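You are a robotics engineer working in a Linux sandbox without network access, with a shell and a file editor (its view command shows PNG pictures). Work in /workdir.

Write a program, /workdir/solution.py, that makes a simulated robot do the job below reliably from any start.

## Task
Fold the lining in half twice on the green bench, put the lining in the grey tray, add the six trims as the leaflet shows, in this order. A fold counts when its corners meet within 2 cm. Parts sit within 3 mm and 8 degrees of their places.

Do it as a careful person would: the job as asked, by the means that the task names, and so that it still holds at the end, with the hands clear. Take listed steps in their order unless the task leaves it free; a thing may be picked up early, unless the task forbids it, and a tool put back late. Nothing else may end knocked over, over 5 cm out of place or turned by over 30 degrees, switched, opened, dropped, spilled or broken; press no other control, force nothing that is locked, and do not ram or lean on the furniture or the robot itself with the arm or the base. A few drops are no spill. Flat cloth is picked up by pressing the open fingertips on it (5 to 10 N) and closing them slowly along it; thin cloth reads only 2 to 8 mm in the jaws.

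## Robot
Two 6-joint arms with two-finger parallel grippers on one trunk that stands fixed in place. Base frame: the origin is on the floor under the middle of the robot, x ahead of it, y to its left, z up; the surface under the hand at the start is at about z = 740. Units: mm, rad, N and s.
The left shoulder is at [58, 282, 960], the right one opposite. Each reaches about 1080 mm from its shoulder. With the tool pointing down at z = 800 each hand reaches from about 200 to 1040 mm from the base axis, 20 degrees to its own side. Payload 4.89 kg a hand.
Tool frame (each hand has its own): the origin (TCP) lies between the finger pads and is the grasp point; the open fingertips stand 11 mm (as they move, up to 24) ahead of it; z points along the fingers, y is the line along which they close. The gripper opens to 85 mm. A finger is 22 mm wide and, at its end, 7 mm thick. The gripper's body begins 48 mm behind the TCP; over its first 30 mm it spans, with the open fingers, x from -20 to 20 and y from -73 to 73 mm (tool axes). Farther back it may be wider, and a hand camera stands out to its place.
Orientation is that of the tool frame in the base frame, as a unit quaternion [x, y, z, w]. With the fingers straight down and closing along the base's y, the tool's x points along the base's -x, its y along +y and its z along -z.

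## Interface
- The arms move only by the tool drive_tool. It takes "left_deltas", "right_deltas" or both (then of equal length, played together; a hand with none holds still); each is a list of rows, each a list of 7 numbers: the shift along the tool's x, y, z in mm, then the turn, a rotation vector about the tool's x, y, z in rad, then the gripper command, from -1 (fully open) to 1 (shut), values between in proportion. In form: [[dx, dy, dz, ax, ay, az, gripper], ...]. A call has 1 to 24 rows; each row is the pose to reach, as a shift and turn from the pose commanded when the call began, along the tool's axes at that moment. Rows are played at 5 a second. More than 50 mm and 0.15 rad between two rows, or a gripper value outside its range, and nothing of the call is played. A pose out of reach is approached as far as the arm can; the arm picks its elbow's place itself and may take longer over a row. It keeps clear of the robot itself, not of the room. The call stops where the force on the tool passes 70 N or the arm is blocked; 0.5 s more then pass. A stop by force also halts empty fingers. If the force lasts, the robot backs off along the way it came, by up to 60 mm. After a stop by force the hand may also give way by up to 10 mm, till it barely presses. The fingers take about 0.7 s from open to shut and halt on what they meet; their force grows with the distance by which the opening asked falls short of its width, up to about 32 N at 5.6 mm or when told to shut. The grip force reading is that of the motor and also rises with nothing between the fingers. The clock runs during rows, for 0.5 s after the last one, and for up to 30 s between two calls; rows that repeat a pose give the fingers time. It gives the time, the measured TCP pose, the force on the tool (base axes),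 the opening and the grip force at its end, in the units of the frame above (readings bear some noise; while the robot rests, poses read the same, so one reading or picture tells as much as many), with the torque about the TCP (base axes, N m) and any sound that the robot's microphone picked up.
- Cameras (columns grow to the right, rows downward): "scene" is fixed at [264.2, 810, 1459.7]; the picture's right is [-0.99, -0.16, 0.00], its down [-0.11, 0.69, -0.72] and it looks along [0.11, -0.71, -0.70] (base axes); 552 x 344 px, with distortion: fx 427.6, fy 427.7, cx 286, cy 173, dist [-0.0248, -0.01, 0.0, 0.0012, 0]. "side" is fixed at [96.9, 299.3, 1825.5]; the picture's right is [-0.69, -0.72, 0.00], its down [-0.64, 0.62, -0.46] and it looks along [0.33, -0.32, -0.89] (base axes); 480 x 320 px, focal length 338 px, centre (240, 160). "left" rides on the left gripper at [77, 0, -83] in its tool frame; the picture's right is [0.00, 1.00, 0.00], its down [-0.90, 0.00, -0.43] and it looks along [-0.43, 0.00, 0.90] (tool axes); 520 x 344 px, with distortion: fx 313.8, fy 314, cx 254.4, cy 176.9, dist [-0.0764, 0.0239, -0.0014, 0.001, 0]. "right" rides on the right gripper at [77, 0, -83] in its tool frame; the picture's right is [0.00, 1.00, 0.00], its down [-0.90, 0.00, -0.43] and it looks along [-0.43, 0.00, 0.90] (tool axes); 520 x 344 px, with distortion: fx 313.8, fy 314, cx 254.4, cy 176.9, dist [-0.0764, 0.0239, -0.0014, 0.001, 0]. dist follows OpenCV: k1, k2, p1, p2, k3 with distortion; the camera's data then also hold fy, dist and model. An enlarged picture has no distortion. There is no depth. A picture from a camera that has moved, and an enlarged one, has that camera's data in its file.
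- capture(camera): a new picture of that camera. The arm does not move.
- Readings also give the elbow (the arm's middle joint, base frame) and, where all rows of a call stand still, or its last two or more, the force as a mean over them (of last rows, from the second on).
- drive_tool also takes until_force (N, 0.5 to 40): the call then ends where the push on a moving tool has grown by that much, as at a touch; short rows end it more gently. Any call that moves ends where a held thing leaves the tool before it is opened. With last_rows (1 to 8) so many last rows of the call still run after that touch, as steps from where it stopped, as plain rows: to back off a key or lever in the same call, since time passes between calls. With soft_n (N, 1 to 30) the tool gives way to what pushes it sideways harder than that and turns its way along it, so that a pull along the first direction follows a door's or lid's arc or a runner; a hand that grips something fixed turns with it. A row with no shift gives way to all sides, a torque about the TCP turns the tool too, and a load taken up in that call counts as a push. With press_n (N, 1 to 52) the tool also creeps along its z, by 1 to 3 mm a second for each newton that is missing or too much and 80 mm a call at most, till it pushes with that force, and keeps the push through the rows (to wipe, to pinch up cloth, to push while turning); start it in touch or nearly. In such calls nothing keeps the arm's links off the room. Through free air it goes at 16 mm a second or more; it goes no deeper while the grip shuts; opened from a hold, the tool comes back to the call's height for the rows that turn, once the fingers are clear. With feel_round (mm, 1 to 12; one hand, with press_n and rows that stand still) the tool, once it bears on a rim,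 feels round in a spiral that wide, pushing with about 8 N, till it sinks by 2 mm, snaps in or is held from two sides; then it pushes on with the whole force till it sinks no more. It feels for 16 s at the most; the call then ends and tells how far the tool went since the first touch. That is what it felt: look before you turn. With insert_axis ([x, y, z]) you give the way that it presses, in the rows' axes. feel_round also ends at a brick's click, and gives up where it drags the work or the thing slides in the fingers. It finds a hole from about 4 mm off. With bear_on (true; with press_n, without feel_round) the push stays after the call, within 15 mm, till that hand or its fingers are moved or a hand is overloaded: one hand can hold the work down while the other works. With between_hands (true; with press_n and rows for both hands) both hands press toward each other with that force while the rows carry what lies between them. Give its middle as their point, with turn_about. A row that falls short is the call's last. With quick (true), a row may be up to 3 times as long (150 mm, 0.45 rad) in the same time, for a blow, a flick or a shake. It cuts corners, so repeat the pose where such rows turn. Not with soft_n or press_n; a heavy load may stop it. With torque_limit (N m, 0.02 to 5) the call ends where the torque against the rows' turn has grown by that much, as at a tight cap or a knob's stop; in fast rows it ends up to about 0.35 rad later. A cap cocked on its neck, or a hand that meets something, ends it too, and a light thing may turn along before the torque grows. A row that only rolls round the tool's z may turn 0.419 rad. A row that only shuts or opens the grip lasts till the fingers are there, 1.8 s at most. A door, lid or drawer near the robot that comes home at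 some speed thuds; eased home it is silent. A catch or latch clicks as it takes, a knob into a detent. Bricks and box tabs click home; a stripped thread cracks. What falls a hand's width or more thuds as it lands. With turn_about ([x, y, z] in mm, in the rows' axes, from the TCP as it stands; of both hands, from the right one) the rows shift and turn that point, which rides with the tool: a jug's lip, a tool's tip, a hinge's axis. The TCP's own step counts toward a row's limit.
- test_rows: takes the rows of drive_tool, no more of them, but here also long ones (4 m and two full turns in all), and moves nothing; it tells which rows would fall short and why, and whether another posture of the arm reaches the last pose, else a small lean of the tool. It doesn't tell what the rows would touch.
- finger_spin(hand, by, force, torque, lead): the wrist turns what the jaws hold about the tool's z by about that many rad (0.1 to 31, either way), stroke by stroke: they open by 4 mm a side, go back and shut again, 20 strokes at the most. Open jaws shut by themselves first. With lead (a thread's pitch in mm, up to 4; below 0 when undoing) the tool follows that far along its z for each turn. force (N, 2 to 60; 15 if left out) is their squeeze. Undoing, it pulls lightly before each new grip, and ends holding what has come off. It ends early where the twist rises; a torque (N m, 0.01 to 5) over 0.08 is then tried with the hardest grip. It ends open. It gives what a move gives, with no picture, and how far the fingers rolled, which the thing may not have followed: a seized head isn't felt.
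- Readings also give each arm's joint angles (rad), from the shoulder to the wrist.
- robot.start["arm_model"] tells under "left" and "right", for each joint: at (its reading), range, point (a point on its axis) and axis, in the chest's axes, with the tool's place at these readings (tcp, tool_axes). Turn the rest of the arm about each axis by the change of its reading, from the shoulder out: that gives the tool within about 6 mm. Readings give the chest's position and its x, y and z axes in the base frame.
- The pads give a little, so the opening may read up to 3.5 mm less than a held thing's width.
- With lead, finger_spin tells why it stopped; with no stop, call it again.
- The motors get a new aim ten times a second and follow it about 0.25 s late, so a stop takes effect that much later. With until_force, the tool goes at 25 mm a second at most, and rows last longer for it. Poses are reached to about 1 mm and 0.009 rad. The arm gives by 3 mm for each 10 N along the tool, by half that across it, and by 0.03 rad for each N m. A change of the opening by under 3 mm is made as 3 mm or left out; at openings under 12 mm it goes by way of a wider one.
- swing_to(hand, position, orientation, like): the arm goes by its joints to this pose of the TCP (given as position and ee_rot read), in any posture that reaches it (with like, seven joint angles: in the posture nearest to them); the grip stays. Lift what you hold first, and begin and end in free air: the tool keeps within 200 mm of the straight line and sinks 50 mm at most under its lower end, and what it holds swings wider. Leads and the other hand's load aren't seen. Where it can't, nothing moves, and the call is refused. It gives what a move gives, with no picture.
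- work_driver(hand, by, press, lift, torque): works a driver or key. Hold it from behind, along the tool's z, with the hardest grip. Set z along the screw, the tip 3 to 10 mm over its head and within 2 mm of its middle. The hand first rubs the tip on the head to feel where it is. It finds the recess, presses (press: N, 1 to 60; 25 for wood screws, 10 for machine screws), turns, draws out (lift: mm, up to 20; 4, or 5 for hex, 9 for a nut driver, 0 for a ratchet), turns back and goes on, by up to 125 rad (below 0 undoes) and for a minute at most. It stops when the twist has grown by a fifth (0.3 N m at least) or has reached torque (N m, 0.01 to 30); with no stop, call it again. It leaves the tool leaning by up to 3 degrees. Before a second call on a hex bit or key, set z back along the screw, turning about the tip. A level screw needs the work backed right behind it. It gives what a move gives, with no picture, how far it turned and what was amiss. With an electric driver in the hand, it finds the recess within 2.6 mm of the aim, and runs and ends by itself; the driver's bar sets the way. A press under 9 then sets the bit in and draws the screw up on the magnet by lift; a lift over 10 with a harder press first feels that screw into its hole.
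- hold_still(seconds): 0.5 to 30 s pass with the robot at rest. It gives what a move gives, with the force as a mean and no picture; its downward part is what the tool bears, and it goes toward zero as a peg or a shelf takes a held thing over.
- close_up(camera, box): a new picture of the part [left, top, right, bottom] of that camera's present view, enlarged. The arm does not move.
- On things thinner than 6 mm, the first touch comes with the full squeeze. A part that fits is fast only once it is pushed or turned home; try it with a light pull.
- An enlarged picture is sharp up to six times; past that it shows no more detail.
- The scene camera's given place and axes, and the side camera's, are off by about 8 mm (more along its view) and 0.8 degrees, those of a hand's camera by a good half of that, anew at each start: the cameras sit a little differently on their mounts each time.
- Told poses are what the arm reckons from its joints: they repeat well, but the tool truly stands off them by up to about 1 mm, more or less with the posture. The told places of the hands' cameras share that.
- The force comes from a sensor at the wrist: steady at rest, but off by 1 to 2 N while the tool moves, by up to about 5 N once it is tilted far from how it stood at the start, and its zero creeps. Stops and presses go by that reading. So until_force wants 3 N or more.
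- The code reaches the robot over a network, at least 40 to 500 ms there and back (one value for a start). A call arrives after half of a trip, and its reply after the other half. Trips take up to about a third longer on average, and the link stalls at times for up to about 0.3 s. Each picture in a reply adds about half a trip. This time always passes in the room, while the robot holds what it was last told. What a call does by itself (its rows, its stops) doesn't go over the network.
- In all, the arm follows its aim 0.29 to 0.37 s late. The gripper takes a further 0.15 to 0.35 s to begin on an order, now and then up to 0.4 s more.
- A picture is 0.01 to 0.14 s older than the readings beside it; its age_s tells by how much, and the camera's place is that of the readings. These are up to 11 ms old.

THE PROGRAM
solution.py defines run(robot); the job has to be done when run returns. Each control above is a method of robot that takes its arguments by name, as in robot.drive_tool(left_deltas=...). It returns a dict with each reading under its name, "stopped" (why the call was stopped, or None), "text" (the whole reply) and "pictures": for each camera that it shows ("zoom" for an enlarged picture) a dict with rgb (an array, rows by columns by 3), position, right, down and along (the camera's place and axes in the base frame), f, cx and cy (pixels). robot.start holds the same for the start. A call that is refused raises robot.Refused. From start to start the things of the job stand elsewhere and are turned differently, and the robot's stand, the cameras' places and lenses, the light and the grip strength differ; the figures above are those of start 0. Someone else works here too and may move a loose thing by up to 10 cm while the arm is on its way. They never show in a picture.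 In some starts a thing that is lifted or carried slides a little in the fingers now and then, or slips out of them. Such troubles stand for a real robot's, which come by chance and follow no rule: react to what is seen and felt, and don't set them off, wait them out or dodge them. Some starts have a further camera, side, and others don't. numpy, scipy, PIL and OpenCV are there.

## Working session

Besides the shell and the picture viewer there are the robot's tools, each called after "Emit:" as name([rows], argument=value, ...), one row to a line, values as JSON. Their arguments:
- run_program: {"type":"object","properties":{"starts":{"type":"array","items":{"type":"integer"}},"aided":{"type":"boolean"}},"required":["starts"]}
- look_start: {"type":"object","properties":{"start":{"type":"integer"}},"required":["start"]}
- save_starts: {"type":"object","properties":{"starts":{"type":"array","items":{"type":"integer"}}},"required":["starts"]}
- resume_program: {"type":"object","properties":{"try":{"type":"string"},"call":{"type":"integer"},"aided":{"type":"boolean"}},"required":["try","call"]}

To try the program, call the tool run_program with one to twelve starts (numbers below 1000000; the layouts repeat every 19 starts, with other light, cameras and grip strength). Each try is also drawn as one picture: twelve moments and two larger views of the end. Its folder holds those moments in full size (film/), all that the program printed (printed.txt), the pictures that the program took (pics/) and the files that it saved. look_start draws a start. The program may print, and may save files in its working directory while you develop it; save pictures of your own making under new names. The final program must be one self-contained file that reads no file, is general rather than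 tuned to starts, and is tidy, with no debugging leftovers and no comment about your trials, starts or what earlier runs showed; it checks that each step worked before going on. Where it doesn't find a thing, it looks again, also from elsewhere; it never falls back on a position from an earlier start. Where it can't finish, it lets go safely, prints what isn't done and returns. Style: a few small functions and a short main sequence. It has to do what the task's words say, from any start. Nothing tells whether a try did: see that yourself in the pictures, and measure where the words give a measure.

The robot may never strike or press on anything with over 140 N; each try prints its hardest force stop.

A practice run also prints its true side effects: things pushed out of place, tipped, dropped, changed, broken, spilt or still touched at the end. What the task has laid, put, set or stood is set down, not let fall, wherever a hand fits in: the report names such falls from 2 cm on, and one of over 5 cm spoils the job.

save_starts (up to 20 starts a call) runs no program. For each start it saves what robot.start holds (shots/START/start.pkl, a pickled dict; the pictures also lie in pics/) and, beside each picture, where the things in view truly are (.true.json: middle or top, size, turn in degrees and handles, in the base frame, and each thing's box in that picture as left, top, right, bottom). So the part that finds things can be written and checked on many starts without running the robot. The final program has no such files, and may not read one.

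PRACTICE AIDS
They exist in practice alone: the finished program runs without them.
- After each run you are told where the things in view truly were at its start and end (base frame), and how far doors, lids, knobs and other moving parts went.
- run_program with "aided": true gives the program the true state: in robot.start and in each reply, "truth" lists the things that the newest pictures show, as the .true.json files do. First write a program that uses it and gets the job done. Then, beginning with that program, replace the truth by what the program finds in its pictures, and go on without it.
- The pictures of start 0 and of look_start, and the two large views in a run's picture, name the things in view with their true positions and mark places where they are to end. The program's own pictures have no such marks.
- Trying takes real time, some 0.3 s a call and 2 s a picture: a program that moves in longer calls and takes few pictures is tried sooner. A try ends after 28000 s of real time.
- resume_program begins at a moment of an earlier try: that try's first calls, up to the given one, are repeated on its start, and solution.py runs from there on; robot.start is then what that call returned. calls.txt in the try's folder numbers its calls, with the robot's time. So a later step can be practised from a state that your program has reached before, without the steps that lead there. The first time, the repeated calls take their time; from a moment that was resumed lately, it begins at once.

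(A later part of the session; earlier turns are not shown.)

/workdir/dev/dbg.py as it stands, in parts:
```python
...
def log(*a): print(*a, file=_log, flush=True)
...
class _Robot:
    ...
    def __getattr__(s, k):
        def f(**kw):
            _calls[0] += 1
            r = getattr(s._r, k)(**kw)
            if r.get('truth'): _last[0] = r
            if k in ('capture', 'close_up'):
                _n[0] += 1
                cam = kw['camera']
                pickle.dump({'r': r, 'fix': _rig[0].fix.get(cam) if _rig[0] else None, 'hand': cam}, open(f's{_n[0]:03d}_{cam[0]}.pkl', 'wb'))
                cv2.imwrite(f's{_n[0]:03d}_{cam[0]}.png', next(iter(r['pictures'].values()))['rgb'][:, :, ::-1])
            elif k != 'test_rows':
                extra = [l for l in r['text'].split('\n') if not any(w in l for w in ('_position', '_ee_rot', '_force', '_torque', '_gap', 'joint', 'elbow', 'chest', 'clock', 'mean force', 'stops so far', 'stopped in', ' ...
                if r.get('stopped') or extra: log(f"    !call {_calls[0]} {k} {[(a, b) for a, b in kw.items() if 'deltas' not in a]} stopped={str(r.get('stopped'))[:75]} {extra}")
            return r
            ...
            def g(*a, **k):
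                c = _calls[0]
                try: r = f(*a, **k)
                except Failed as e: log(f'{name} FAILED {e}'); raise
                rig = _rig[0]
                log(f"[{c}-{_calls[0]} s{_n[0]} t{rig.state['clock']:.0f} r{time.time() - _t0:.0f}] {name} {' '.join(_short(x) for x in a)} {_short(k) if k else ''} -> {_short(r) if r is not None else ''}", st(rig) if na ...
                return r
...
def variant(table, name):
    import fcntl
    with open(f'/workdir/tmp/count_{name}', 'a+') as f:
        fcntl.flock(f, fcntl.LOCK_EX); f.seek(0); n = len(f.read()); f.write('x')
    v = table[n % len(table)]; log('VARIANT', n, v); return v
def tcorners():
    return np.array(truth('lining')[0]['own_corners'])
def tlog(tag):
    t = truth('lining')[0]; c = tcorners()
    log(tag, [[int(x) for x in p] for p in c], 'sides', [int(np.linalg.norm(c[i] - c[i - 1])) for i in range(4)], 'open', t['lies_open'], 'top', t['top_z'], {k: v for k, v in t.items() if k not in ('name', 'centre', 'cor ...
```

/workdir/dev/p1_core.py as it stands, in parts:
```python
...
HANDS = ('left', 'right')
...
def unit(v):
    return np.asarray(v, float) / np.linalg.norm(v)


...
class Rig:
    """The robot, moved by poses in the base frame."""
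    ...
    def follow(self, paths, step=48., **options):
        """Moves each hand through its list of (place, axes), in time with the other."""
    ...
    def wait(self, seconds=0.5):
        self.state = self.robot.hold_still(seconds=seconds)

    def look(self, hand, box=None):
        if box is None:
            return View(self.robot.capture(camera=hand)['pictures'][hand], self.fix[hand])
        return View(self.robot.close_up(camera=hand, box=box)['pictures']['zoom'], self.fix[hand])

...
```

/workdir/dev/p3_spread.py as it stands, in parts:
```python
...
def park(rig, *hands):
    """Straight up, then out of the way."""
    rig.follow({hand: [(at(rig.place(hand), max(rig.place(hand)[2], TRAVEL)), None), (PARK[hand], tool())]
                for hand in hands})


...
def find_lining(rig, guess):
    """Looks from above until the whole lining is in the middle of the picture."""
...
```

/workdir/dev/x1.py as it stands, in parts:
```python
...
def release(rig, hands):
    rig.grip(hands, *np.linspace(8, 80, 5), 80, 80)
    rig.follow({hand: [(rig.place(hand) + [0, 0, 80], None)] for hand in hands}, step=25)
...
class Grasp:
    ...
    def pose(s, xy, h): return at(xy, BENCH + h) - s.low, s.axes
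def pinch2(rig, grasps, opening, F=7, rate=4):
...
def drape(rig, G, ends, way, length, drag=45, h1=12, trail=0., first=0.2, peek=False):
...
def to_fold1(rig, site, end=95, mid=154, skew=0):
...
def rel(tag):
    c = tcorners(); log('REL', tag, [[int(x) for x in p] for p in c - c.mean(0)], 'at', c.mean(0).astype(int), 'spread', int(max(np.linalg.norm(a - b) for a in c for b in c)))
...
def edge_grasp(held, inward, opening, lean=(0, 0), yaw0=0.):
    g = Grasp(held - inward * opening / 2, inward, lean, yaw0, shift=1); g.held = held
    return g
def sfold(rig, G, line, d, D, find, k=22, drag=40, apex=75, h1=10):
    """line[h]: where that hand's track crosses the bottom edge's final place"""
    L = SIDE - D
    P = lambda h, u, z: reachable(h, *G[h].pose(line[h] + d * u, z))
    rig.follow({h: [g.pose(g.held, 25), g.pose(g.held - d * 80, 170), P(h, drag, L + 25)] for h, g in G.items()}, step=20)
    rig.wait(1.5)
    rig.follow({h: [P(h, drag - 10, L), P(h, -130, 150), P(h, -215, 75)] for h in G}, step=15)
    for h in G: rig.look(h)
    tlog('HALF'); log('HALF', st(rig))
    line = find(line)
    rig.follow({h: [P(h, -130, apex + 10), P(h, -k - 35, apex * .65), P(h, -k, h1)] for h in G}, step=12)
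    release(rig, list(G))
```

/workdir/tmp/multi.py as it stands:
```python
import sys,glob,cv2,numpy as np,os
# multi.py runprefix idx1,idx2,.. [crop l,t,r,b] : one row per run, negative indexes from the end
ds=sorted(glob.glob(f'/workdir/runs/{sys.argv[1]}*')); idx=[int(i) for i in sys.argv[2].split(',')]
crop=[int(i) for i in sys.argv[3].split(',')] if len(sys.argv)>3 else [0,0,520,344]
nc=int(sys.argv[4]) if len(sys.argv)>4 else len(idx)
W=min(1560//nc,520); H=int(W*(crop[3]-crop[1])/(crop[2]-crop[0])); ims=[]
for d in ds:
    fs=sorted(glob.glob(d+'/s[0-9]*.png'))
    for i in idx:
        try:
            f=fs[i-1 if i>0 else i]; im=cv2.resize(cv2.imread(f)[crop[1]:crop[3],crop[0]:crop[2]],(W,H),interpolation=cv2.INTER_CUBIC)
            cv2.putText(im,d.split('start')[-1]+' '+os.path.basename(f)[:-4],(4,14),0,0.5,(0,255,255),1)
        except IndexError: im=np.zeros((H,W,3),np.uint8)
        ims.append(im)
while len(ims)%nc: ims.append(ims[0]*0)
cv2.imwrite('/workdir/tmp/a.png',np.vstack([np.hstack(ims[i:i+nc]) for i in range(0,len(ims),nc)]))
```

Emit:
run_program(starts=[0,19,38,57,76,95,114,133], aided=true)

```text
start 0: the program ran to its end; ended at 124 s after 50 calls; force stops 0; side effects: none; picture: runs/018_start0/film.png
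truly, at the start (base frame, mm): lining middle [407.0, -355.0, 753.0], its own corners [[380.0, -401.0, 741.0], [317.0, -346.0, 741.0], [361.0, -203.0, 741.0], [522.0, -417.0, 741.0]], 38% lying open; green bench top [620.0, 125.0, 740.0], turned 90.0 degrees; grey tray top [360.0, 170.0, 746.0], turned -90.0 degrees; small webbing roll middle [540.0, 433.0, 761.0], turned -9.0 degrees; small thread cone middle [466.0, 446.0, 788.0], turned -84.0 degrees; zip tape roll middle [418.0, 368.0, 764.0], turned -84.0 degrees; wound bobbin middle [406.0, 421.0, 755.0], turned 35.0 degrees; wound bobbin middle [357.0, 361.0, 755.0], turned -50.0 degrees; strap buckle middle [247.0, 392.0, 755.0], turned 75.0 degrees; tray leaflet middle [690.0, -10.0, 873.0], turned -90.0 degrees; grey tray middle [420.0, 170.0, 774.0], turned -90.0 degrees; trims board middle [400.0, 401.0, 747.0], turned -84.0 degrees; roll of pouch cloth middle [854.0, -400.0, 782.0], turned -180.0 degrees
truly, at the end (base frame, mm): lining middle [501.0, -177.0, 742.0], its own corners [[584.0, -331.0, 743.0], [568.0, -21.0, 741.0], [548.0, -19.0, 741.0], [568.0, -330.0, 744.0]], 51% lying open; green bench top [620.0, 125.0, 740.0], turned 90.0 degrees; grey tray top [360.0, 170.0, 746.0], turned -90.0 degrees; small webbing roll middle [540.0, 433.0, 761.0], turned -9.0 degrees; small thread cone middle [466.0, 446.0, 788.0], turned -84.0 degrees; zip tape roll middle [418.0, 368.0, 764.0], turned -84.0 degrees; wound bobbin middle [406.0, 421.0, 755.0], turned 35.0 degrees; wound bobbin middle [357.0, 361.0, 755.0], turned -50.0 degrees; strap buckle middle [247.0, 392.0, 755.0], turned 75.0 degrees; tray leaflet middle [690.0, -10.0, 873.0], turned -90.0 degrees; roll of pouch cloth middle [854.0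, -400.0, 782.0], turned -180.0 degrees

start 19: the program ran to its end; ended at 125 s after 49 calls; force stops 0; side effects: none; picture: runs/018_start19/film.png
truly, at the start (base frame, mm): lining middle [407.0, -355.0, 753.0], its own corners [[380.0, -401.0, 741.0], [317.0, -346.0, 741.0], [362.0, -203.0, 741.0], [522.0, -416.0, 741.0]], 38% lying open; green bench top [620.0, 125.0, 740.0], turned 90.0 degrees; grey tray top [360.0, 170.0, 746.0], turned -90.0 degrees; small webbing roll middle [540.0, 433.0, 761.0], turned -9.0 degrees; small thread cone middle [465.0, 446.0, 788.0], turned -84.0 degrees; zip tape roll middle [418.0, 368.0, 764.0], turned -84.0 degrees; wound bobbin middle [406.0, 421.0, 755.0], turned 35.0 degrees; wound bobbin middle [357.0, 361.0, 755.0], turned -50.0 degrees; strap buckle middle [247.0, 392.0, 755.0], turned 75.0 degrees; tray leaflet middle [690.0, -10.0, 873.0], turned -90.0 degrees; trims board middle [399.0, 401.0, 747.0], turned -84.0 degrees; grey tray middle [420.0, 170.0, 774.0], turned -90.0 degrees; roll of pouch cloth middle [854.0, -400.0, 782.0], turned -180.0 degrees
truly, at the end (base frame, mm): lining middle [509.0, -173.0, 742.0], its own corners [[581.0, -330.0, 742.0], [584.0, -21.0, 741.0], [570.0, -18.0, 742.0], [571.0, -328.0, 745.0]], 50% lying open; green bench top [620.0, 125.0, 740.0], turned 90.0 degrees; grey tray top [360.0, 170.0, 746.0], turned -90.0 degrees; small webbing roll middle [540.0, 433.0, 761.0], turned -9.0 degrees; small thread cone middle [465.0, 446.0, 788.0], turned -84.0 degrees; zip tape roll middle [418.0, 368.0, 764.0], turned -84.0 degrees; wound bobbin middle [406.0, 421.0, 755.0], turned 35.0 degrees; wound bobbin middle [357.0, 361.0, 755.0],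 turned -50.0 degrees; strap buckle middle [247.0, 392.0, 755.0], turned 75.0 degrees; tray leaflet middle [696.0, -10.0, 873.0], turned -90.0 degrees; roll of pouch cloth middle [854.0, -400.0, 782.0], turned -180.0 degrees

start 38: the program ran to its end; ended at 119 s after 49 calls; force stops 0; side effects: none; picture: runs/018_start38/film.png
truly, at the start (base frame, mm): lining middle [407.0, -355.0, 753.0], its own corners [[380.0, -401.0, 741.0], [317.0, -346.0, 741.0], [361.0, -203.0, 741.0], [522.0, -417.0, 741.0]], 38% lying open; green bench top [620.0, 125.0, 740.0], turned 90.0 degrees; grey tray top [360.0, 170.0, 746.0], turned -90.0 degrees; small webbing roll middle [540.0, 433.0, 761.0], turned -9.0 degrees; small thread cone middle [466.0, 446.0, 788.0], turned -84.0 degrees; zip tape roll middle [418.0, 368.0, 764.0], turned -84.0 degrees; wound bobbin middle [406.0, 421.0, 755.0], turned 35.0 degrees; wound bobbin middle [357.0, 361.0, 755.0], turned -50.0 degrees; strap buckle middle [247.0, 392.0, 755.0], turned 75.0 degrees; grey tray middle [420.0, 170.0, 774.0], turned -90.0 degrees; tray leaflet middle [690.0, -10.0, 873.0], turned -90.0 degrees; trims board middle [400.0, 401.0, 747.0], turned -84.0 degrees
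truly, at the end (base frame, mm): lining middle [502.0, -183.0, 742.0], its own corners [[596.0, -332.0, 741.0], [571.0, -24.0, 741.0], [539.0, -27.0, 743.0], [569.0, -332.0, 744.0]], 51% lying open; green bench top [620.0, 125.0, 740.0], turned 90.0 degrees; grey tray top [360.0, 170.0, 746.0], turned -90.0 degrees; small webbing roll middle [540.0, 433.0, 761.0], turned -9.0 degrees; small thread cone middle [466.0, 446.0, 788.0], turned -84.0 degrees; zip tape roll middle [418.0, 368.0, 764.0], turned -84.0 degrees; wound bobbin middle [406.0, 421.0, 755.0], turned 35.0 degrees; wound bobbin middle [357.0, 361.0, 755.0], turned -50.0 degrees; strap buckle middle [247.0, 392.0, 755.0], turned 75.0 degrees; tray leaflet middle [690.0, -10.0, 873.0], turned -90.0 degrees; roll of pouch cloth middle [854.0, -400.0, 782.0], turned -180.0 degrees

start 57: the program ran to its end; ended at 120 s after 49 calls; force stops 0; side effects: none; picture: runs/018_start57/film.png
truly, at the start (base frame, mm): lining middle [407.0, -355.0, 753.0], its own corners [[380.0, -401.0, 741.0], [317.0, -346.0, 741.0], [361.0, -203.0, 741.0], [522.0, -417.0, 741.0]], 38% lying open; green bench top [620.0, 125.0, 740.0], turned 90.0 degrees; grey tray top [360.0, 170.0, 746.0], turned -90.0 degrees; small webbing roll middle [540.0, 433.0, 761.0], turned -9.0 degrees; small thread cone middle [466.0, 446.0, 788.0], turned -84.0 degrees; zip tape roll middle [418.0, 368.0, 764.0], turned -84.0 degrees; wound bobbin middle [406.0, 421.0, 755.0], turned 35.0 degrees; wound bobbin middle [357.0, 361.0, 755.0], turned -50.0 degrees; strap buckle middle [247.0, 392.0, 755.0], turned 75.0 degrees; grey tray middle [420.0, 170.0, 774.0], turned -90.0 degrees; tray leaflet middle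 [690.0, -10.0, 873.0], turned -90.0 degrees; trims board middle [400.0, 401.0, 747.0], turned -84.0 degrees; roll of pouch cloth middle [854.0, -400.0, 782.0], turned -180.0 degrees
truly, at the end (base frame, mm): lining middle [513.0, -172.0, 742.0], its own corners [[586.0, -328.0, 741.0], [586.0, -18.0, 741.0], [569.0, -16.0, 741.0], [573.0, -327.0, 744.0]], 50% lying open; green bench top [620.0, 125.0, 740.0], turned 90.0 degrees; grey tray top [360.0, 170.0, 746.0], turned -90.0 degrees; small webbing roll middle [540.0, 433.0, 761.0], turned -9.0 degrees; small thread cone middle [466.0, 446.0, 788.0], turned -84.0 degrees; zip tape roll middle [418.0, 368.0, 764.0], turned -84.0 degrees; wound bobbin middle [406.0, 421.0, 755.0], turned 35.0 degrees; wound bobbin middle [357.0, 361.0, 755.0], turned -50.0 degrees; strap buckle middle [247.0, 392.0, 755.0], turned 75.0 degrees; tray leaflet middle [697.0, -10.0, 873.0], turned -90.0 degrees

start 76: the program ran to its end; ended at 128 s after 49 calls; force stops 0; side effects: none; picture: runs/018_start76/film.png
truly, at the start (base frame, mm): lining middle [407.0, -355.0, 753.0], its own corners [[380.0, -401.0, 741.0], [317.0, -346.0, 741.0], [361.0, -203.0, 741.0], [522.0, -417.0, 741.0]], 38% lying open; green bench top [620.0, 125.0, 740.0], turned 90.0 degrees; grey tray top [360.0, 170.0, 746.0], turned -90.0 degrees; small webbing roll middle [540.0, 433.0, 761.0], turned -9.0 degrees; small thread cone middle [466.0, 446.0, 788.0], turned -84.0 degrees; zip tape roll middle [418.0, 368.0, 764.0], turned -84.0 degrees; wound bobbin middle [406.0, 421.0, 755.0], turned 35.0 degrees; wound bobbin middle [357.0, 361.0, 755.0], turned -50.0 degrees; strap buckle middle [247.0, 392.0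, 755.0], turned 75.0 degrees; tray leaflet middle [690.0, -10.0, 873.0], turned -90.0 degrees; grey tray middle [420.0, 170.0, 774.0], turned -90.0 degrees; trims board middle [400.0, 401.0, 747.0], turned -84.0 degrees; roll of pouch cloth middle [854.0, -400.0, 782.0], turned -180.0 degrees
truly, at the end (base frame, mm): lining middle [500.0, -183.0, 744.0], its own corners [[591.0, -337.0, 742.0], [545.0, -28.0, 741.0], [531.0, -25.0, 741.0], [569.0, -331.0, 742.0]], 48% lying open; green bench top [620.0, 125.0, 740.0], turned 90.0 degrees; grey tray top [360.0, 170.0, 746.0], turned -90.0 degrees; small webbing roll middle [540.0, 433.0, 761.0], turned -9.0 degrees; small thread cone middle [466.0, 446.0, 788.0], turned -84.0 degrees; zip tape roll middle [418.0, 368.0, 764.0], turned -84.0 degrees; wound bobbin middle [406.0, 421.0, 755.0], turned 35.0 degrees; wound bobbin middle [357.0, 361.0, 755.0], turned -50.0 degrees; strap buckle middle [247.0, 392.0, 755.0], turned 75.0 degrees; tray leaflet middle [690.0, -10.0, 873.0], turned -90.0 degrees; roll of pouch cloth middle [854.0, -400.0, 782.0], turned -180.0 degrees

start 95: the program ran to its end; ended at 130 s after 49 calls; force stops 0; side effects: none; picture: runs/018_start95/film.png
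truly, at the start (base frame, mm): lining middle [407.0, -355.0, 753.0], its own corners [[380.0, -401.0, 741.0], [317.0, -346.0, 741.0], [361.0, -203.0, 741.0], [522.0, -417.0, 741.0]], 38% lying open; green bench top [620.0, 125.0, 740.0], turned 90.0 degrees; grey tray top [360.0, 170.0, 746.0], turned -90.0 degrees; small webbing roll middle [540.0, 433.0, 761.0], turned -9.0 degrees; small thread cone middle [466.0, 446.0, 788.0], turned -84.0 degrees; zip tape roll middle [418.0, 368.0, 764.0], turned -84.0 degrees; wound bobbin middle [406.0, 421.0, 755.0], turned 35.0 degrees; wound bobbin middle [357.0, 361.0, 755.0], turned -50.0 degrees; strap buckle middle [247.0, 392.0, 755.0], turned 75.0 degrees; tray leaflet middle [690.0, -10.0, 873.0], turned -90.0 degrees; grey tray middle [420.0, 170.0, 774.0], turned -90.0 degrees; trims board middle [400.0, 401.0, 747.0], turned -84.0 degrees
truly, at the end (base frame, mm): lining middle [510.0, -170.0, 742.0], its own corners [[584.0, -327.0, 741.0], [582.0, -17.0, 741.0], [572.0, -11.0, 745.0], [571.0, -323.0, 744.0]], 52% lying open; green bench top [620.0, 125.0, 740.0], turned 90.0 degrees; grey tray top [360.0, 170.0, 746.0], turned -90.0 degrees; small webbing roll middle [540.0, 433.0, 761.0], turned -9.0 degrees; small thread cone middle [466.0, 446.0, 788.0], turned -84.0 degrees; zip tape roll middle [418.0, 368.0, 764.0], turned -84.0 degrees; wound bobbin middle [406.0, 421.0, 755.0], turned 35.0 degrees; wound bobbin middle [357.0, 361.0, 755.0], turned -50.0 degrees; strap buckle middle [247.0, 392.0, 755.0], turned 75.0 degrees; tray leaflet middle [691.0, -10.0, 873.0], turned -90.0 degrees; roll of pouch cloth middle [854.0, -400.0, 782.0], turned -180.0 degrees

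start 114: the program ran to its end; ended at 127 s after 49 calls; force stops 0; side effects: none; picture: runs/018_start114/film.png
truly, at the start (base frame, mm): lining middle [407.0, -355.0, 753.0], its own corners [[380.0, -401.0, 741.0], [317.0, -346.0, 741.0], [361.0, -203.0, 741.0], [522.0, -417.0, 741.0]], 38% lying open; green bench top [620.0, 125.0, 740.0], turned 90.0 degrees; grey tray top [360.0, 170.0, 746.0], turned -90.0 degrees; small webbing roll middle [540.0, 433.0, 761.0], turned -9.0 degrees; small thread cone middle [466.0, 446.0, 788.0], turned -84.0 degrees; zip tape roll middle [418.0, 368.0, 764.0], turned -84.0 degrees; wound bobbin middle [406.0, 421.0, 755.0], turned 35.0 degrees; wound bobbin middle [357.0, 361.0, 755.0], turned -50.0 degrees; strap buckle middle [247.0, 392.0, 755.0], turned 75.0 degrees; tray leaflet middle [690.0, -10.0, 873.0], turned -90.0 degrees; grey tray middle [420.0, 170.0, 774.0], turned -90.0 degrees; trims board middle [400.0, 401.0, 747.0], turned -84.0 degrees; roll of pouch cloth middle [854.0, -400.0, 782.0], turned -180.0 degrees
truly, at the end (base frame, mm): lining middle [507.0, -174.0, 743.0], its own corners [[600.0, -326.0, 741.0], [545.0, -20.0, 741.0], [539.0, -14.0, 742.0], [578.0, -321.0, 742.0]], 48% lying open; green bench top [620.0, 125.0, 740.0], turned 90.0 degrees; grey tray top [360.0, 170.0, 746.0], turned -90.0 degrees; small webbing roll middle [540.0, 433.0, 761.0], turned -9.0 degrees; small thread cone middle [466.0, 446.0, 788.0], turned -84.0 degrees; zip tape roll middle [418.0, 368.0, 764.0], turned -84.0 degrees; wound bobbin middle [406.0, 421.0, 755.0], turned 35.0 degrees; wound bobbin middle [357.0, 361.0, 755.0], turned -50.0 degrees; strap buckle middle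 [247.0, 392.0, 755.0], turned 75.0 degrees; tray leaflet middle [690.0, -10.0, 873.0], turned -90.0 degrees; roll of pouch cloth middle [854.0, -400.0, 782.0], turned -180.0 degrees

start 133: the program ran to its end; ended at 76 s after 30 calls; force stops 0; side effects: none; picture: runs/018_start133/film.png
truly, at the start (base frame, mm): lining middle [407.0, -355.0, 753.0], its own corners [[380.0, -401.0, 741.0], [317.0, -346.0, 741.0], [361.0, -203.0, 741.0], [522.0, -417.0, 741.0]], 38% lying open; green bench top [620.0, 125.0, 740.0], turned 90.0 degrees; grey tray top [360.0, 170.0, 746.0], turned -90.0 degrees; small webbing roll middle [540.0, 433.0, 761.0], turned -9.0 degrees; small thread cone middle [466.0, 446.0, 788.0], turned -84.0 degrees; zip tape roll middle [418.0, 368.0, 764.0], turned -84.0 degrees; wound bobbin middle [406.0, 421.0, 755.0], turned 35.0 degrees; wound bobbin middle [357.0, 361.0, 755.0], turned -50.0 degrees; strap buckle middle [247.0, 392.0, 755.0], turned 75.0 degrees; tray leaflet middle [690.0, -10.0, 873.0], turned -90.0 degrees; grey tray middle [420.0, 170.0, 774.0], turned -90.0 degrees; trims board middle [400.0, 401.0, 747.0], turned -84.0 degrees
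truly, at the end (base frame, mm): lining middle [403.0, -165.0, 742.0], its own corners [[251.0, -322.0, 741.0], [251.0, -16.0, 741.0], [525.0, -3.0, 741.0], [556.0, -315.0, 741.0]], 93% lying open; green bench top [620.0, 125.0, 740.0], turned 90.0 degrees; grey tray top [360.0, 170.0, 746.0], turned -90.0 degrees; small webbing roll middle [540.0, 433.0, 761.0], turned -9.0 degrees; small thread cone middle [466.0, 446.0, 788.0], turned -84.0 degrees; zip tape roll middle [418.0, 368.0, 764.0], turned -84.0 degrees; wound bobbin middle [406.0, 421.0, 755.0], turned 35.0 degrees; wound bobbin middle [357.0, 361.0, 755.0], turned -50.0 degrees; strap buckle middle [247.0, 392.0, 755.0], turned 75.0 degrees; tray leaflet middle [690.0, -10.0, 873.0], turned -90.0 degrees; grey tray middle [420.0, 170.0, 774.0], turned -90.0 degrees; roll of pouch cloth middle [854.0, -400.0, 782.0], turned -180.0 degrees; trims board middle [400.0, 401.0, 747.0], turned -84.0 degrees
```

```bash
cd /workdir; tmp/lg 018 'REL|HALF \[|pinch2' 130 | sed -E "s/'//g; s/sides.*//"; python3 tmp/multi.py 018 3,4,5 0,0,520,344 6
```

```text
== 018_start0
VARIANT 3 {D: 44, ins: 15, k: 22, apex: 100, sp: 36, hi: 100}
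[24-28 s2 t70 r84] pinch -> True l[520.4 -20.6 765.2] g1.9/9.5 r[ 518.6 -307.3 765. ] g1.9/14.0
HALF [[575, -329, 743], [557, -22, 741], [329, -7, 816], [326, -319, 820]] 
REL F1 top-bottom [-20. 2.] [-16. 1.]
[44-48 s5 t118 r142] pinch -> False l[ 521.8 -243.8 917.3] g0.0/25.3 r[ 436.9 -289.5 920.8] g0.0/25.8
== 018_start114
VARIANT 2 {D: 44, ins: 8, k: 22, apex: 75, sp: 52, hi: 70}
[24-28 s2 t71 r86] pinch -> True l[518.8 -20.7 765.4] g2.2/4.2 r[ 519.4 -309.1 765.6] g1.9/11.2
HALF [[584, -323, 741], [551, -17, 741], [328, -11, 817], [330, -319, 817]] 
REL F1 top-bottom [-6. 6.] [-22. 5.]
[43-47 s5 t121 r145] pinch -> False l[ 535.4 -238.6 921.2] g0.0/32.2 r[ 444.2 -294.3 885.9] g0.0/29.6
== 018_start133
VARIANT 1 {D: 36, ins: 15, k: 22, apex: 100, sp: 44, hi: 70}
[24-28 s2 t70 r88] pinch -> False l[518.1 -21.4 765.5] g4.0/5.5 r[ 509.4 -304. 766.7] g0.4/1.8
== 018_start19
VARIANT 7 {D: 40, ins: 12, k: 22, apex: 75, sp: 44, hi: 130}
[24-28 s2 t70 r82] pinch -> True l[519.4 -20.4 765.4] g2.1/11.5 r[ 517.9 -308. 765.5] g3.1/4.6
HALF [[577, -327, 744], [582, -20, 741], [328, -11, 816], [328, -319, 818]] 
REL F1 top-bottom [-14. 3.] [-10. 2.]
[43-47 s5 t119 r140] pinch -> False l[ 531.7 -225.2 951.6] g0.0/27.5 r[ 443.4 -281.3 957.6] g0.0/26.0
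== 018_start38
VARIANT 5 {D: 52, ins: 15, k: 22, apex: 75, sp: 52, hi: 100}
[24-28 s2 t66 r83] pinch -> True l[512.1 -22.9 767.6] g7.0/13.7 r[ 515.9 -307.6 765.7] g1.9/22.1
HALF [[576, -332, 741], [552, -31, 741], [321, -17, 803], [324, -319, 818]] 
REL F1 top-bottom [-32. -3.] [-27. 0.]
[43-47 s5 t114 r139] pinch -> False l[ 525.5 -245.7 920. ] g0.0/17.9 r[ 435.7 -290.1 893.5] g0.0/16.4
== 018_start57
VARIANT 0 {D: 36, ins: 8, k: 22, apex: 75, sp: 36, hi: 70}
[24-28 s2 t67 r80] pinch -> True l[520.2 -21.6 765.3] g2.7/6.8 r[ 518. -307.5 765.2] g3.5/5.0
HALF [[581, -326, 741], [584, -17, 741], [331, -8, 816], [327, -318, 819]] 
REL F1 top-bottom [-17. 2.] [-13. 1.]
[43-47 s5 t114 r137] pinch -> False l[ 534.8 -219.5 970.3] g0.0/23.0 r[ 445. -285.5 957.5] g0.0/24.7
== 018_start76
VARIANT 4 {D: 52, ins: 8, k: 22, apex: 55, sp: 44, hi: 100}
[24-28 s2 t71 r87] pinch -> True l[516.7 -21.2 765.3] g5.6/4.0 r[ 517.2 -309. 765.1] g5.3/5.0
HALF [[574, -334, 742], [549, -27, 741], [327, -15, 814], [327, -319, 817]] 
REL F1 top-bottom [-14. 3.] [-22. 6.]
[43-47 s5 t123 r149] pinch -> False l[ 535.2 -238.9 949.4] g0.0/17.7 r[ 436. -293.3 884. ] g0.0/18.4
== 018_start95
VARIANT 6 {D: 60, ins: 12, k: 22, apex: 55, sp: 44, hi: 55}
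[24-28 s2 t72 r84] pinch -> True l[516.9 -19.9 764.9] g2.4/6.4 r[ 517.3 -305.1 765.2] g2.4/7.6
HALF [[578, -324, 741], [578, -15, 741], [328, -5, 818], [327, -319, 818]] 
REL F1 top-bottom [-10. 6.] [-13. 4.]
[43-47 s5 t124 r143] pinch -> False l[ 525.2 -225.8 885. ] g0.0/29.2 r[ 441.5 -261.1 889. ] g0.0/29.8
```

View /workdir/tmp/a.png

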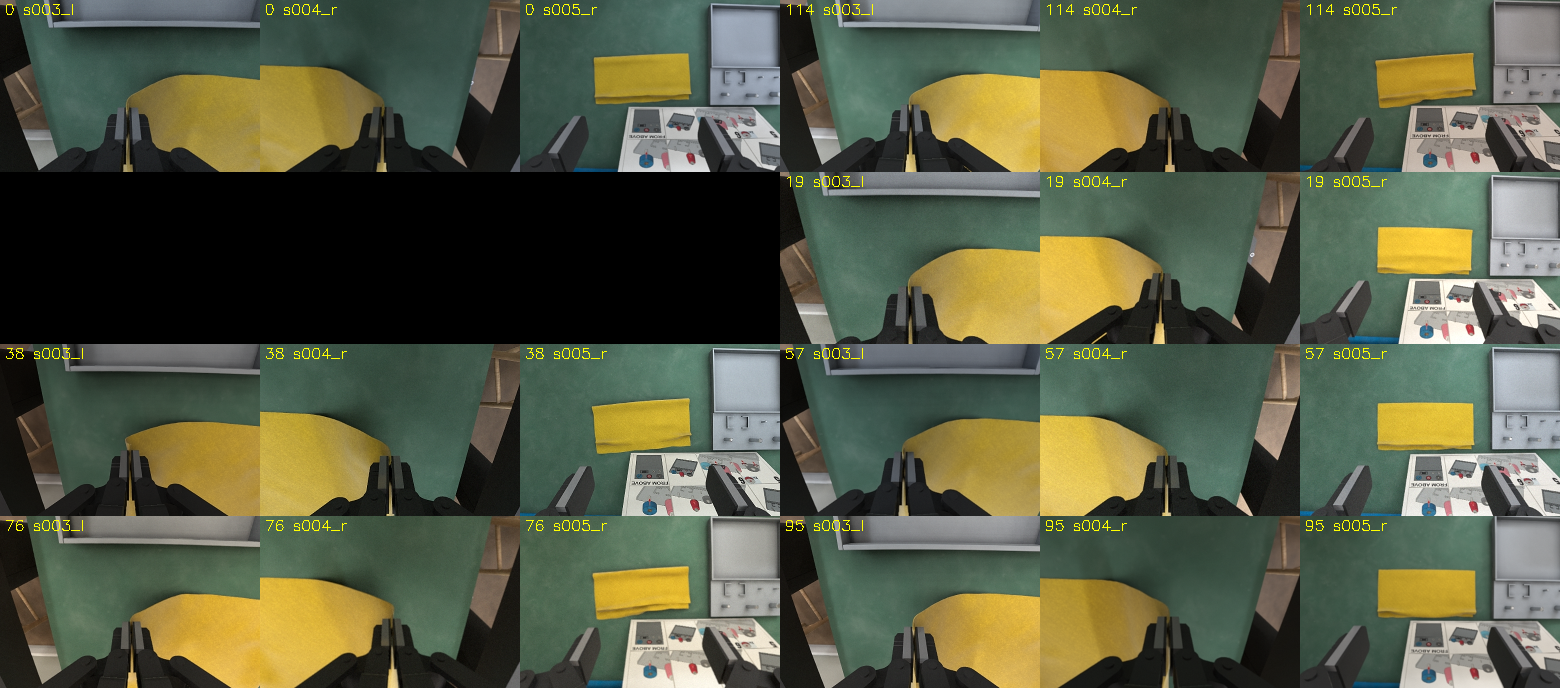

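```bash
cd /workdir; tail -12 runs/018_start57/calls.txt | cut -c1-250; tail -8 runs/018_start57/log.txt | cut -c1-400; ls runs/018_start57 runs/018_start57/film
```

```text
38 94.0 s drive_tool
39 97.3 s drive_tool
40 100.5 s drive_tool
41 101.6 s hold_still
42 101.6 s capture
43 105.6 s drive_tool
44 107.4 s drive_tool
45 109.3 s drive_tool
46 113.0 s drive_tool
47 114.1 s drive_tool
48 118.4 s drive_tool
49 119.9 s drive_tool
LAID [[249, -322, 741], [249, -17, 741], [556, -9, 741], [553, -322, 743]] sides [304, 305, 307, 313] open 0.97 top 752.0 {}
[24-28 s2 t67 r80] pinch2  {'left': "Grasp{'xy': '[540.9 -21.9]', 'close': '[-1.  0.]', 'shift': '1', 'low': '[  0.   0. -25.]', 'held': '[519.9 -21.7]'}", 'right': "Grasp{'xy': '[ 538.1 -308.9]', 'close': '[-1.  0.]', 'shift': '1', 'low': '[ -0.  -0. -25.]', 'held': '[ 517.1 -308.7]'}"} 42  -> True l[520.2 -21.6 765.3] F[ 2.6 -0.6  6.6] g2.7/6.8 r[ 518.  -307.5  765.2] F[ 1.8 -1.1  7.1] g3.5/5.0
HALF [[581, -326, 741], [584, -17, 741], [331, -8, 816], [327, -318, 819]] sides [265, 309, 264, 310] open 0.83 top 832.0 {}
HALF l[330.1 -20.7 839.5] F[ 0.8 -0.3  0.4] g2.3/4.2 r[ 327.3 -305.4  840.4] F[ 0.2 -0.2 -0.1] g2.0/29.2
FOLD1 [[586, -328, 741], [586, -18, 741], [569, -16, 741], [573, -327, 744]] sides [13, 310, 17, 311] open 0.5 top 758.0 {}
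ERR all [310, 312, 17, 13, 309, 311]
REL F1 top-bottom [-17.   2.] [-13.   1.]
[43-47 s5 t114 r137] pinch2  {'left': "Grasp{'xy': '[ 564.9 -312.6]', 'close': '[-0.  1.]', 'shift': '1', 'low': '[  1.8   0.  -26.9]', 'held': '[ 564.8 -291.1]'}", 'right': "Grasp{'xy': '[ 426.9 -313.5]', 'close': '[-0.  1.]', 'shift': '1', 'low': '[ -4.6  -0.  -26.5]', 'held': '[ 426.8 -291.9]'}"} 43.1  -> False l[ 534.8 -219.5  970.3] F[ 0.5 -0.1  0.3] g0.0/23.0 r[ 445.  -285.5  957.5] F[0.3 0.
runs/018_start57:
calls.txt
film
film.png
log.txt
pics
printed.txt
s001_r.pkl
s001_r.png
s002_r.pkl
s002_r.png
s003_l.pkl
s003_l.png
s004_r.pkl
s004_r.png
s005_r.pkl
s005_r.png
solution.py

runs/018_start57/film:
00_0s.png
01_18s.png
02_23s.png
03_35s.png
04_49s.png
05_57s.png
06_72s.png
07_79s.png
08_91s.png
09_106s.png
10_113s.png
11_120s.png
```

```bash
cd /workdir; python3 - <<'E'
import cv2,numpy as np
rows=[]
for d,ids in (('016_start57',(4,5,6,7,8)),('016_start19',(4,5,6,7,8)),('017_start95',(6,7,8,9,10)),('017_start133',(6,7,8,9,10))):
    r=[]
    for k,i in enumerate(ids):
        im=cv2.imread(f'runs/{d}/s{i:03d}_r.png')
        crop=[(150,50,370,270),(60,80,330,280),(180,40,330,190),(60,80,330,280),(170,40,340,210)][k]
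        im=im[crop[1]:crop[3],crop[0]:crop[2]]; r.append(cv2.resize(im,(int(im.shape[1]*280/im.shape[0]),280),interpolation=cv2.INTER_CUBIC))
    rows.append(np.hstack(r))
cv2.imwrite('tmp/a.png',np.vstack(rows))
E
```

```text
(no output)
```

View /workdir/tmp/a.png

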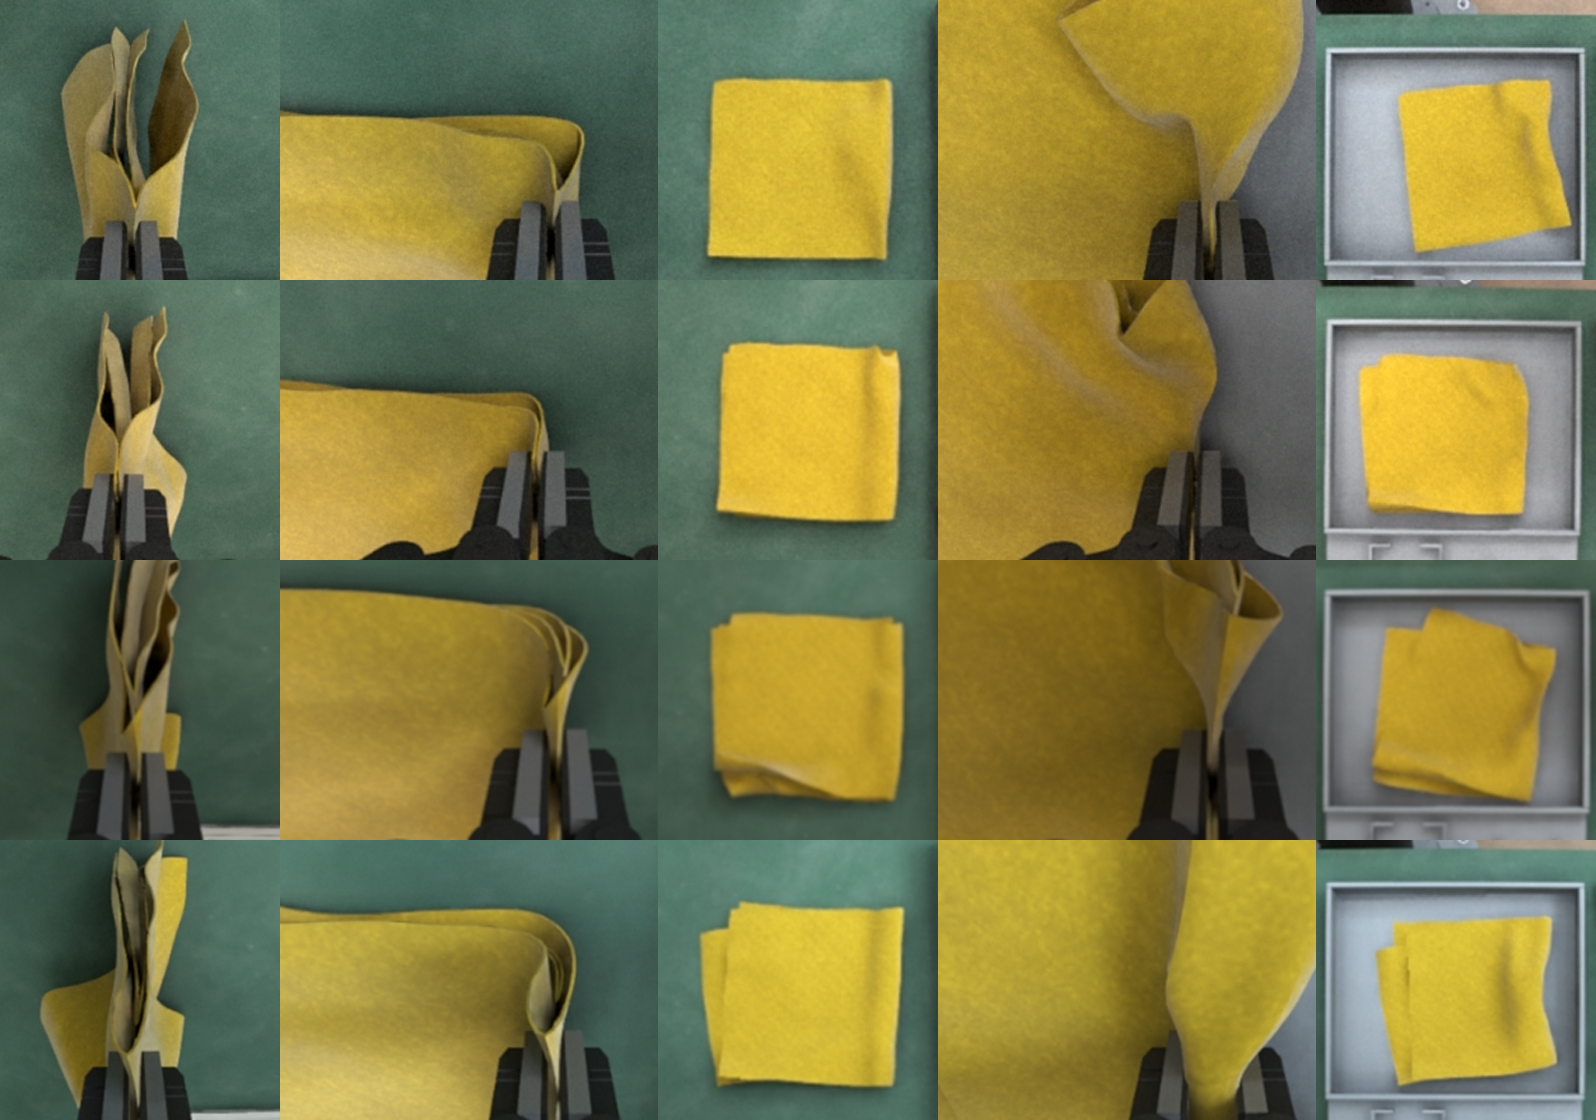

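```bash
cd /workdir; python3 - <<'E'
s=open('dev/dbg.py').read()
s=s.replace("'stopped in', ","").replace("if r.get('stopped') or extra:","extra = [l[:260] for l in extra + [l for l in r['text'].split('\\n') if 'short' in l or 'reach' in l or 'other arm' in l] if 'stopped in' not in l]\n                if r.get('stopped') or extra:")
open('dev/dbg.py','w').write(s)
s=open('dev/x1.py').read()
i=s.index("    rig.follow({h: [g.pose(g.held, 25)"); j=s.index("    for h in G: rig.look(h)")
s=s[:i]+"""    rig.follow({h: [g.pose(g.held, 25), g.pose(g.held - d * 80, 170), P(h, 100, L + 25)] for h, g in G.items()}, step=20)
    rig.wait(1.5); rig.look('right'); tlog('HANG')
    rig.follow({h: [P(h, 85, L - 8), P(h, -10, L - 28), P(h, -120, L - 110), P(h, -165, L - 165)] for h in G}, step=12)
"""+s[j:]
s=s.replace("P(h, -130, apex + 10), P(h, -k - 35, apex * .65)","P(h, -k - 100, apex + 10), P(h, -k - 30, apex * .6)")
open('dev/x1.py','w').write(s)
E
cat > dev/e14.py <<'E'

TABLE = [dict(S=1, D=D, ins=i) for D, i in [(36, 8), (36, 15), (44, 8), (44, 15), (58, 12), (40, 12)]] + \
  [dict(S=0, e=e, way=w, trail=t, h1=h) for e, w, t, h in [(14, 1, 35, 22), (14, 1, 0, 30), (14, -1, 0, 12), (14, -1, 30, 22), (19, 1, 40, 12), (10, -1, 20, 30)]]
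def run(robot):
    v = variant(TABLE, 'e14')
    rig = Rig(robot); park(rig, *HANDS)
    site = np.array([415., -164.])
    to_fold1(rig, site, mid=155)
    c = tcorners()[:, :2]; l, r = (c[1] + c[2]) / 2, (c[0] + c[3]) / 2
    log('REL F1 bottom-top', c[2] - c[1], c[3] - c[0])
    across = unit(l - r); way = np.array([across[1], -across[0]]); m = (l + r) / 2
    if v['S']:
        d = across; D = v['D']; op = D + 6 + abs((c[2] - c[1]) @ d) / 2
        G = {'right': edge_grasp(l - d * D + way * (v['ins'] + 3), -d, op, -way * 12), 'left': edge_grasp(l - d * D + way * 146, -d, op, way * 18)}
        rig.follow({h: [g.pose(g.xy, 300)] for h, g in G.items()})
        if not pinch2(rig, G, op): release(rig, G); return
        rig.look('right', [130, 90, 390, 262])
        def find(line):
            c = tcorners()[:, :2]; off = (c[0] + c[3]) / 2 + way * (v['ins'] + 3) - line['right']
            log('off', off)
            return {h: p + off for h, p in line.items()}
        sfold(rig, G, {h: g.held - d * 80 - way * 45 for h, g in G.items()}, d, D, find, k=10 + D - 36)
    else:
        G = {'right': Grasp(m + way * (v['e'] + 3), across, -way * 12), 'left': Grasp(m + way * 145, across, way * 18)}
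        rig.follow({h: [g.pose(g.xy, 300)] for h, g in G.items()})
        if not pinch2(rig, G, 43): release(rig, G); return
        rig.look('right', [130, 90, 390, 262])
        globals()['tlog'] = rel
        drape(rig, G, {h: g.xy + across * (60 if v['way'] > 0 else -110) - way * 30 for h, g in G.items()}, across * v['way'], 134, drag=90, first=.5, peek=True, trail=v['trail'], h1=v['h1'] - v['trail'] / 5)
        rig.look('right')
    L = find_lining(rig, site); rel('FOLD2')
    rig.look('right', [150, 20, 370, 200])
E
dev/mk x1 e14
```

```text
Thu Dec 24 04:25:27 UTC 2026
```

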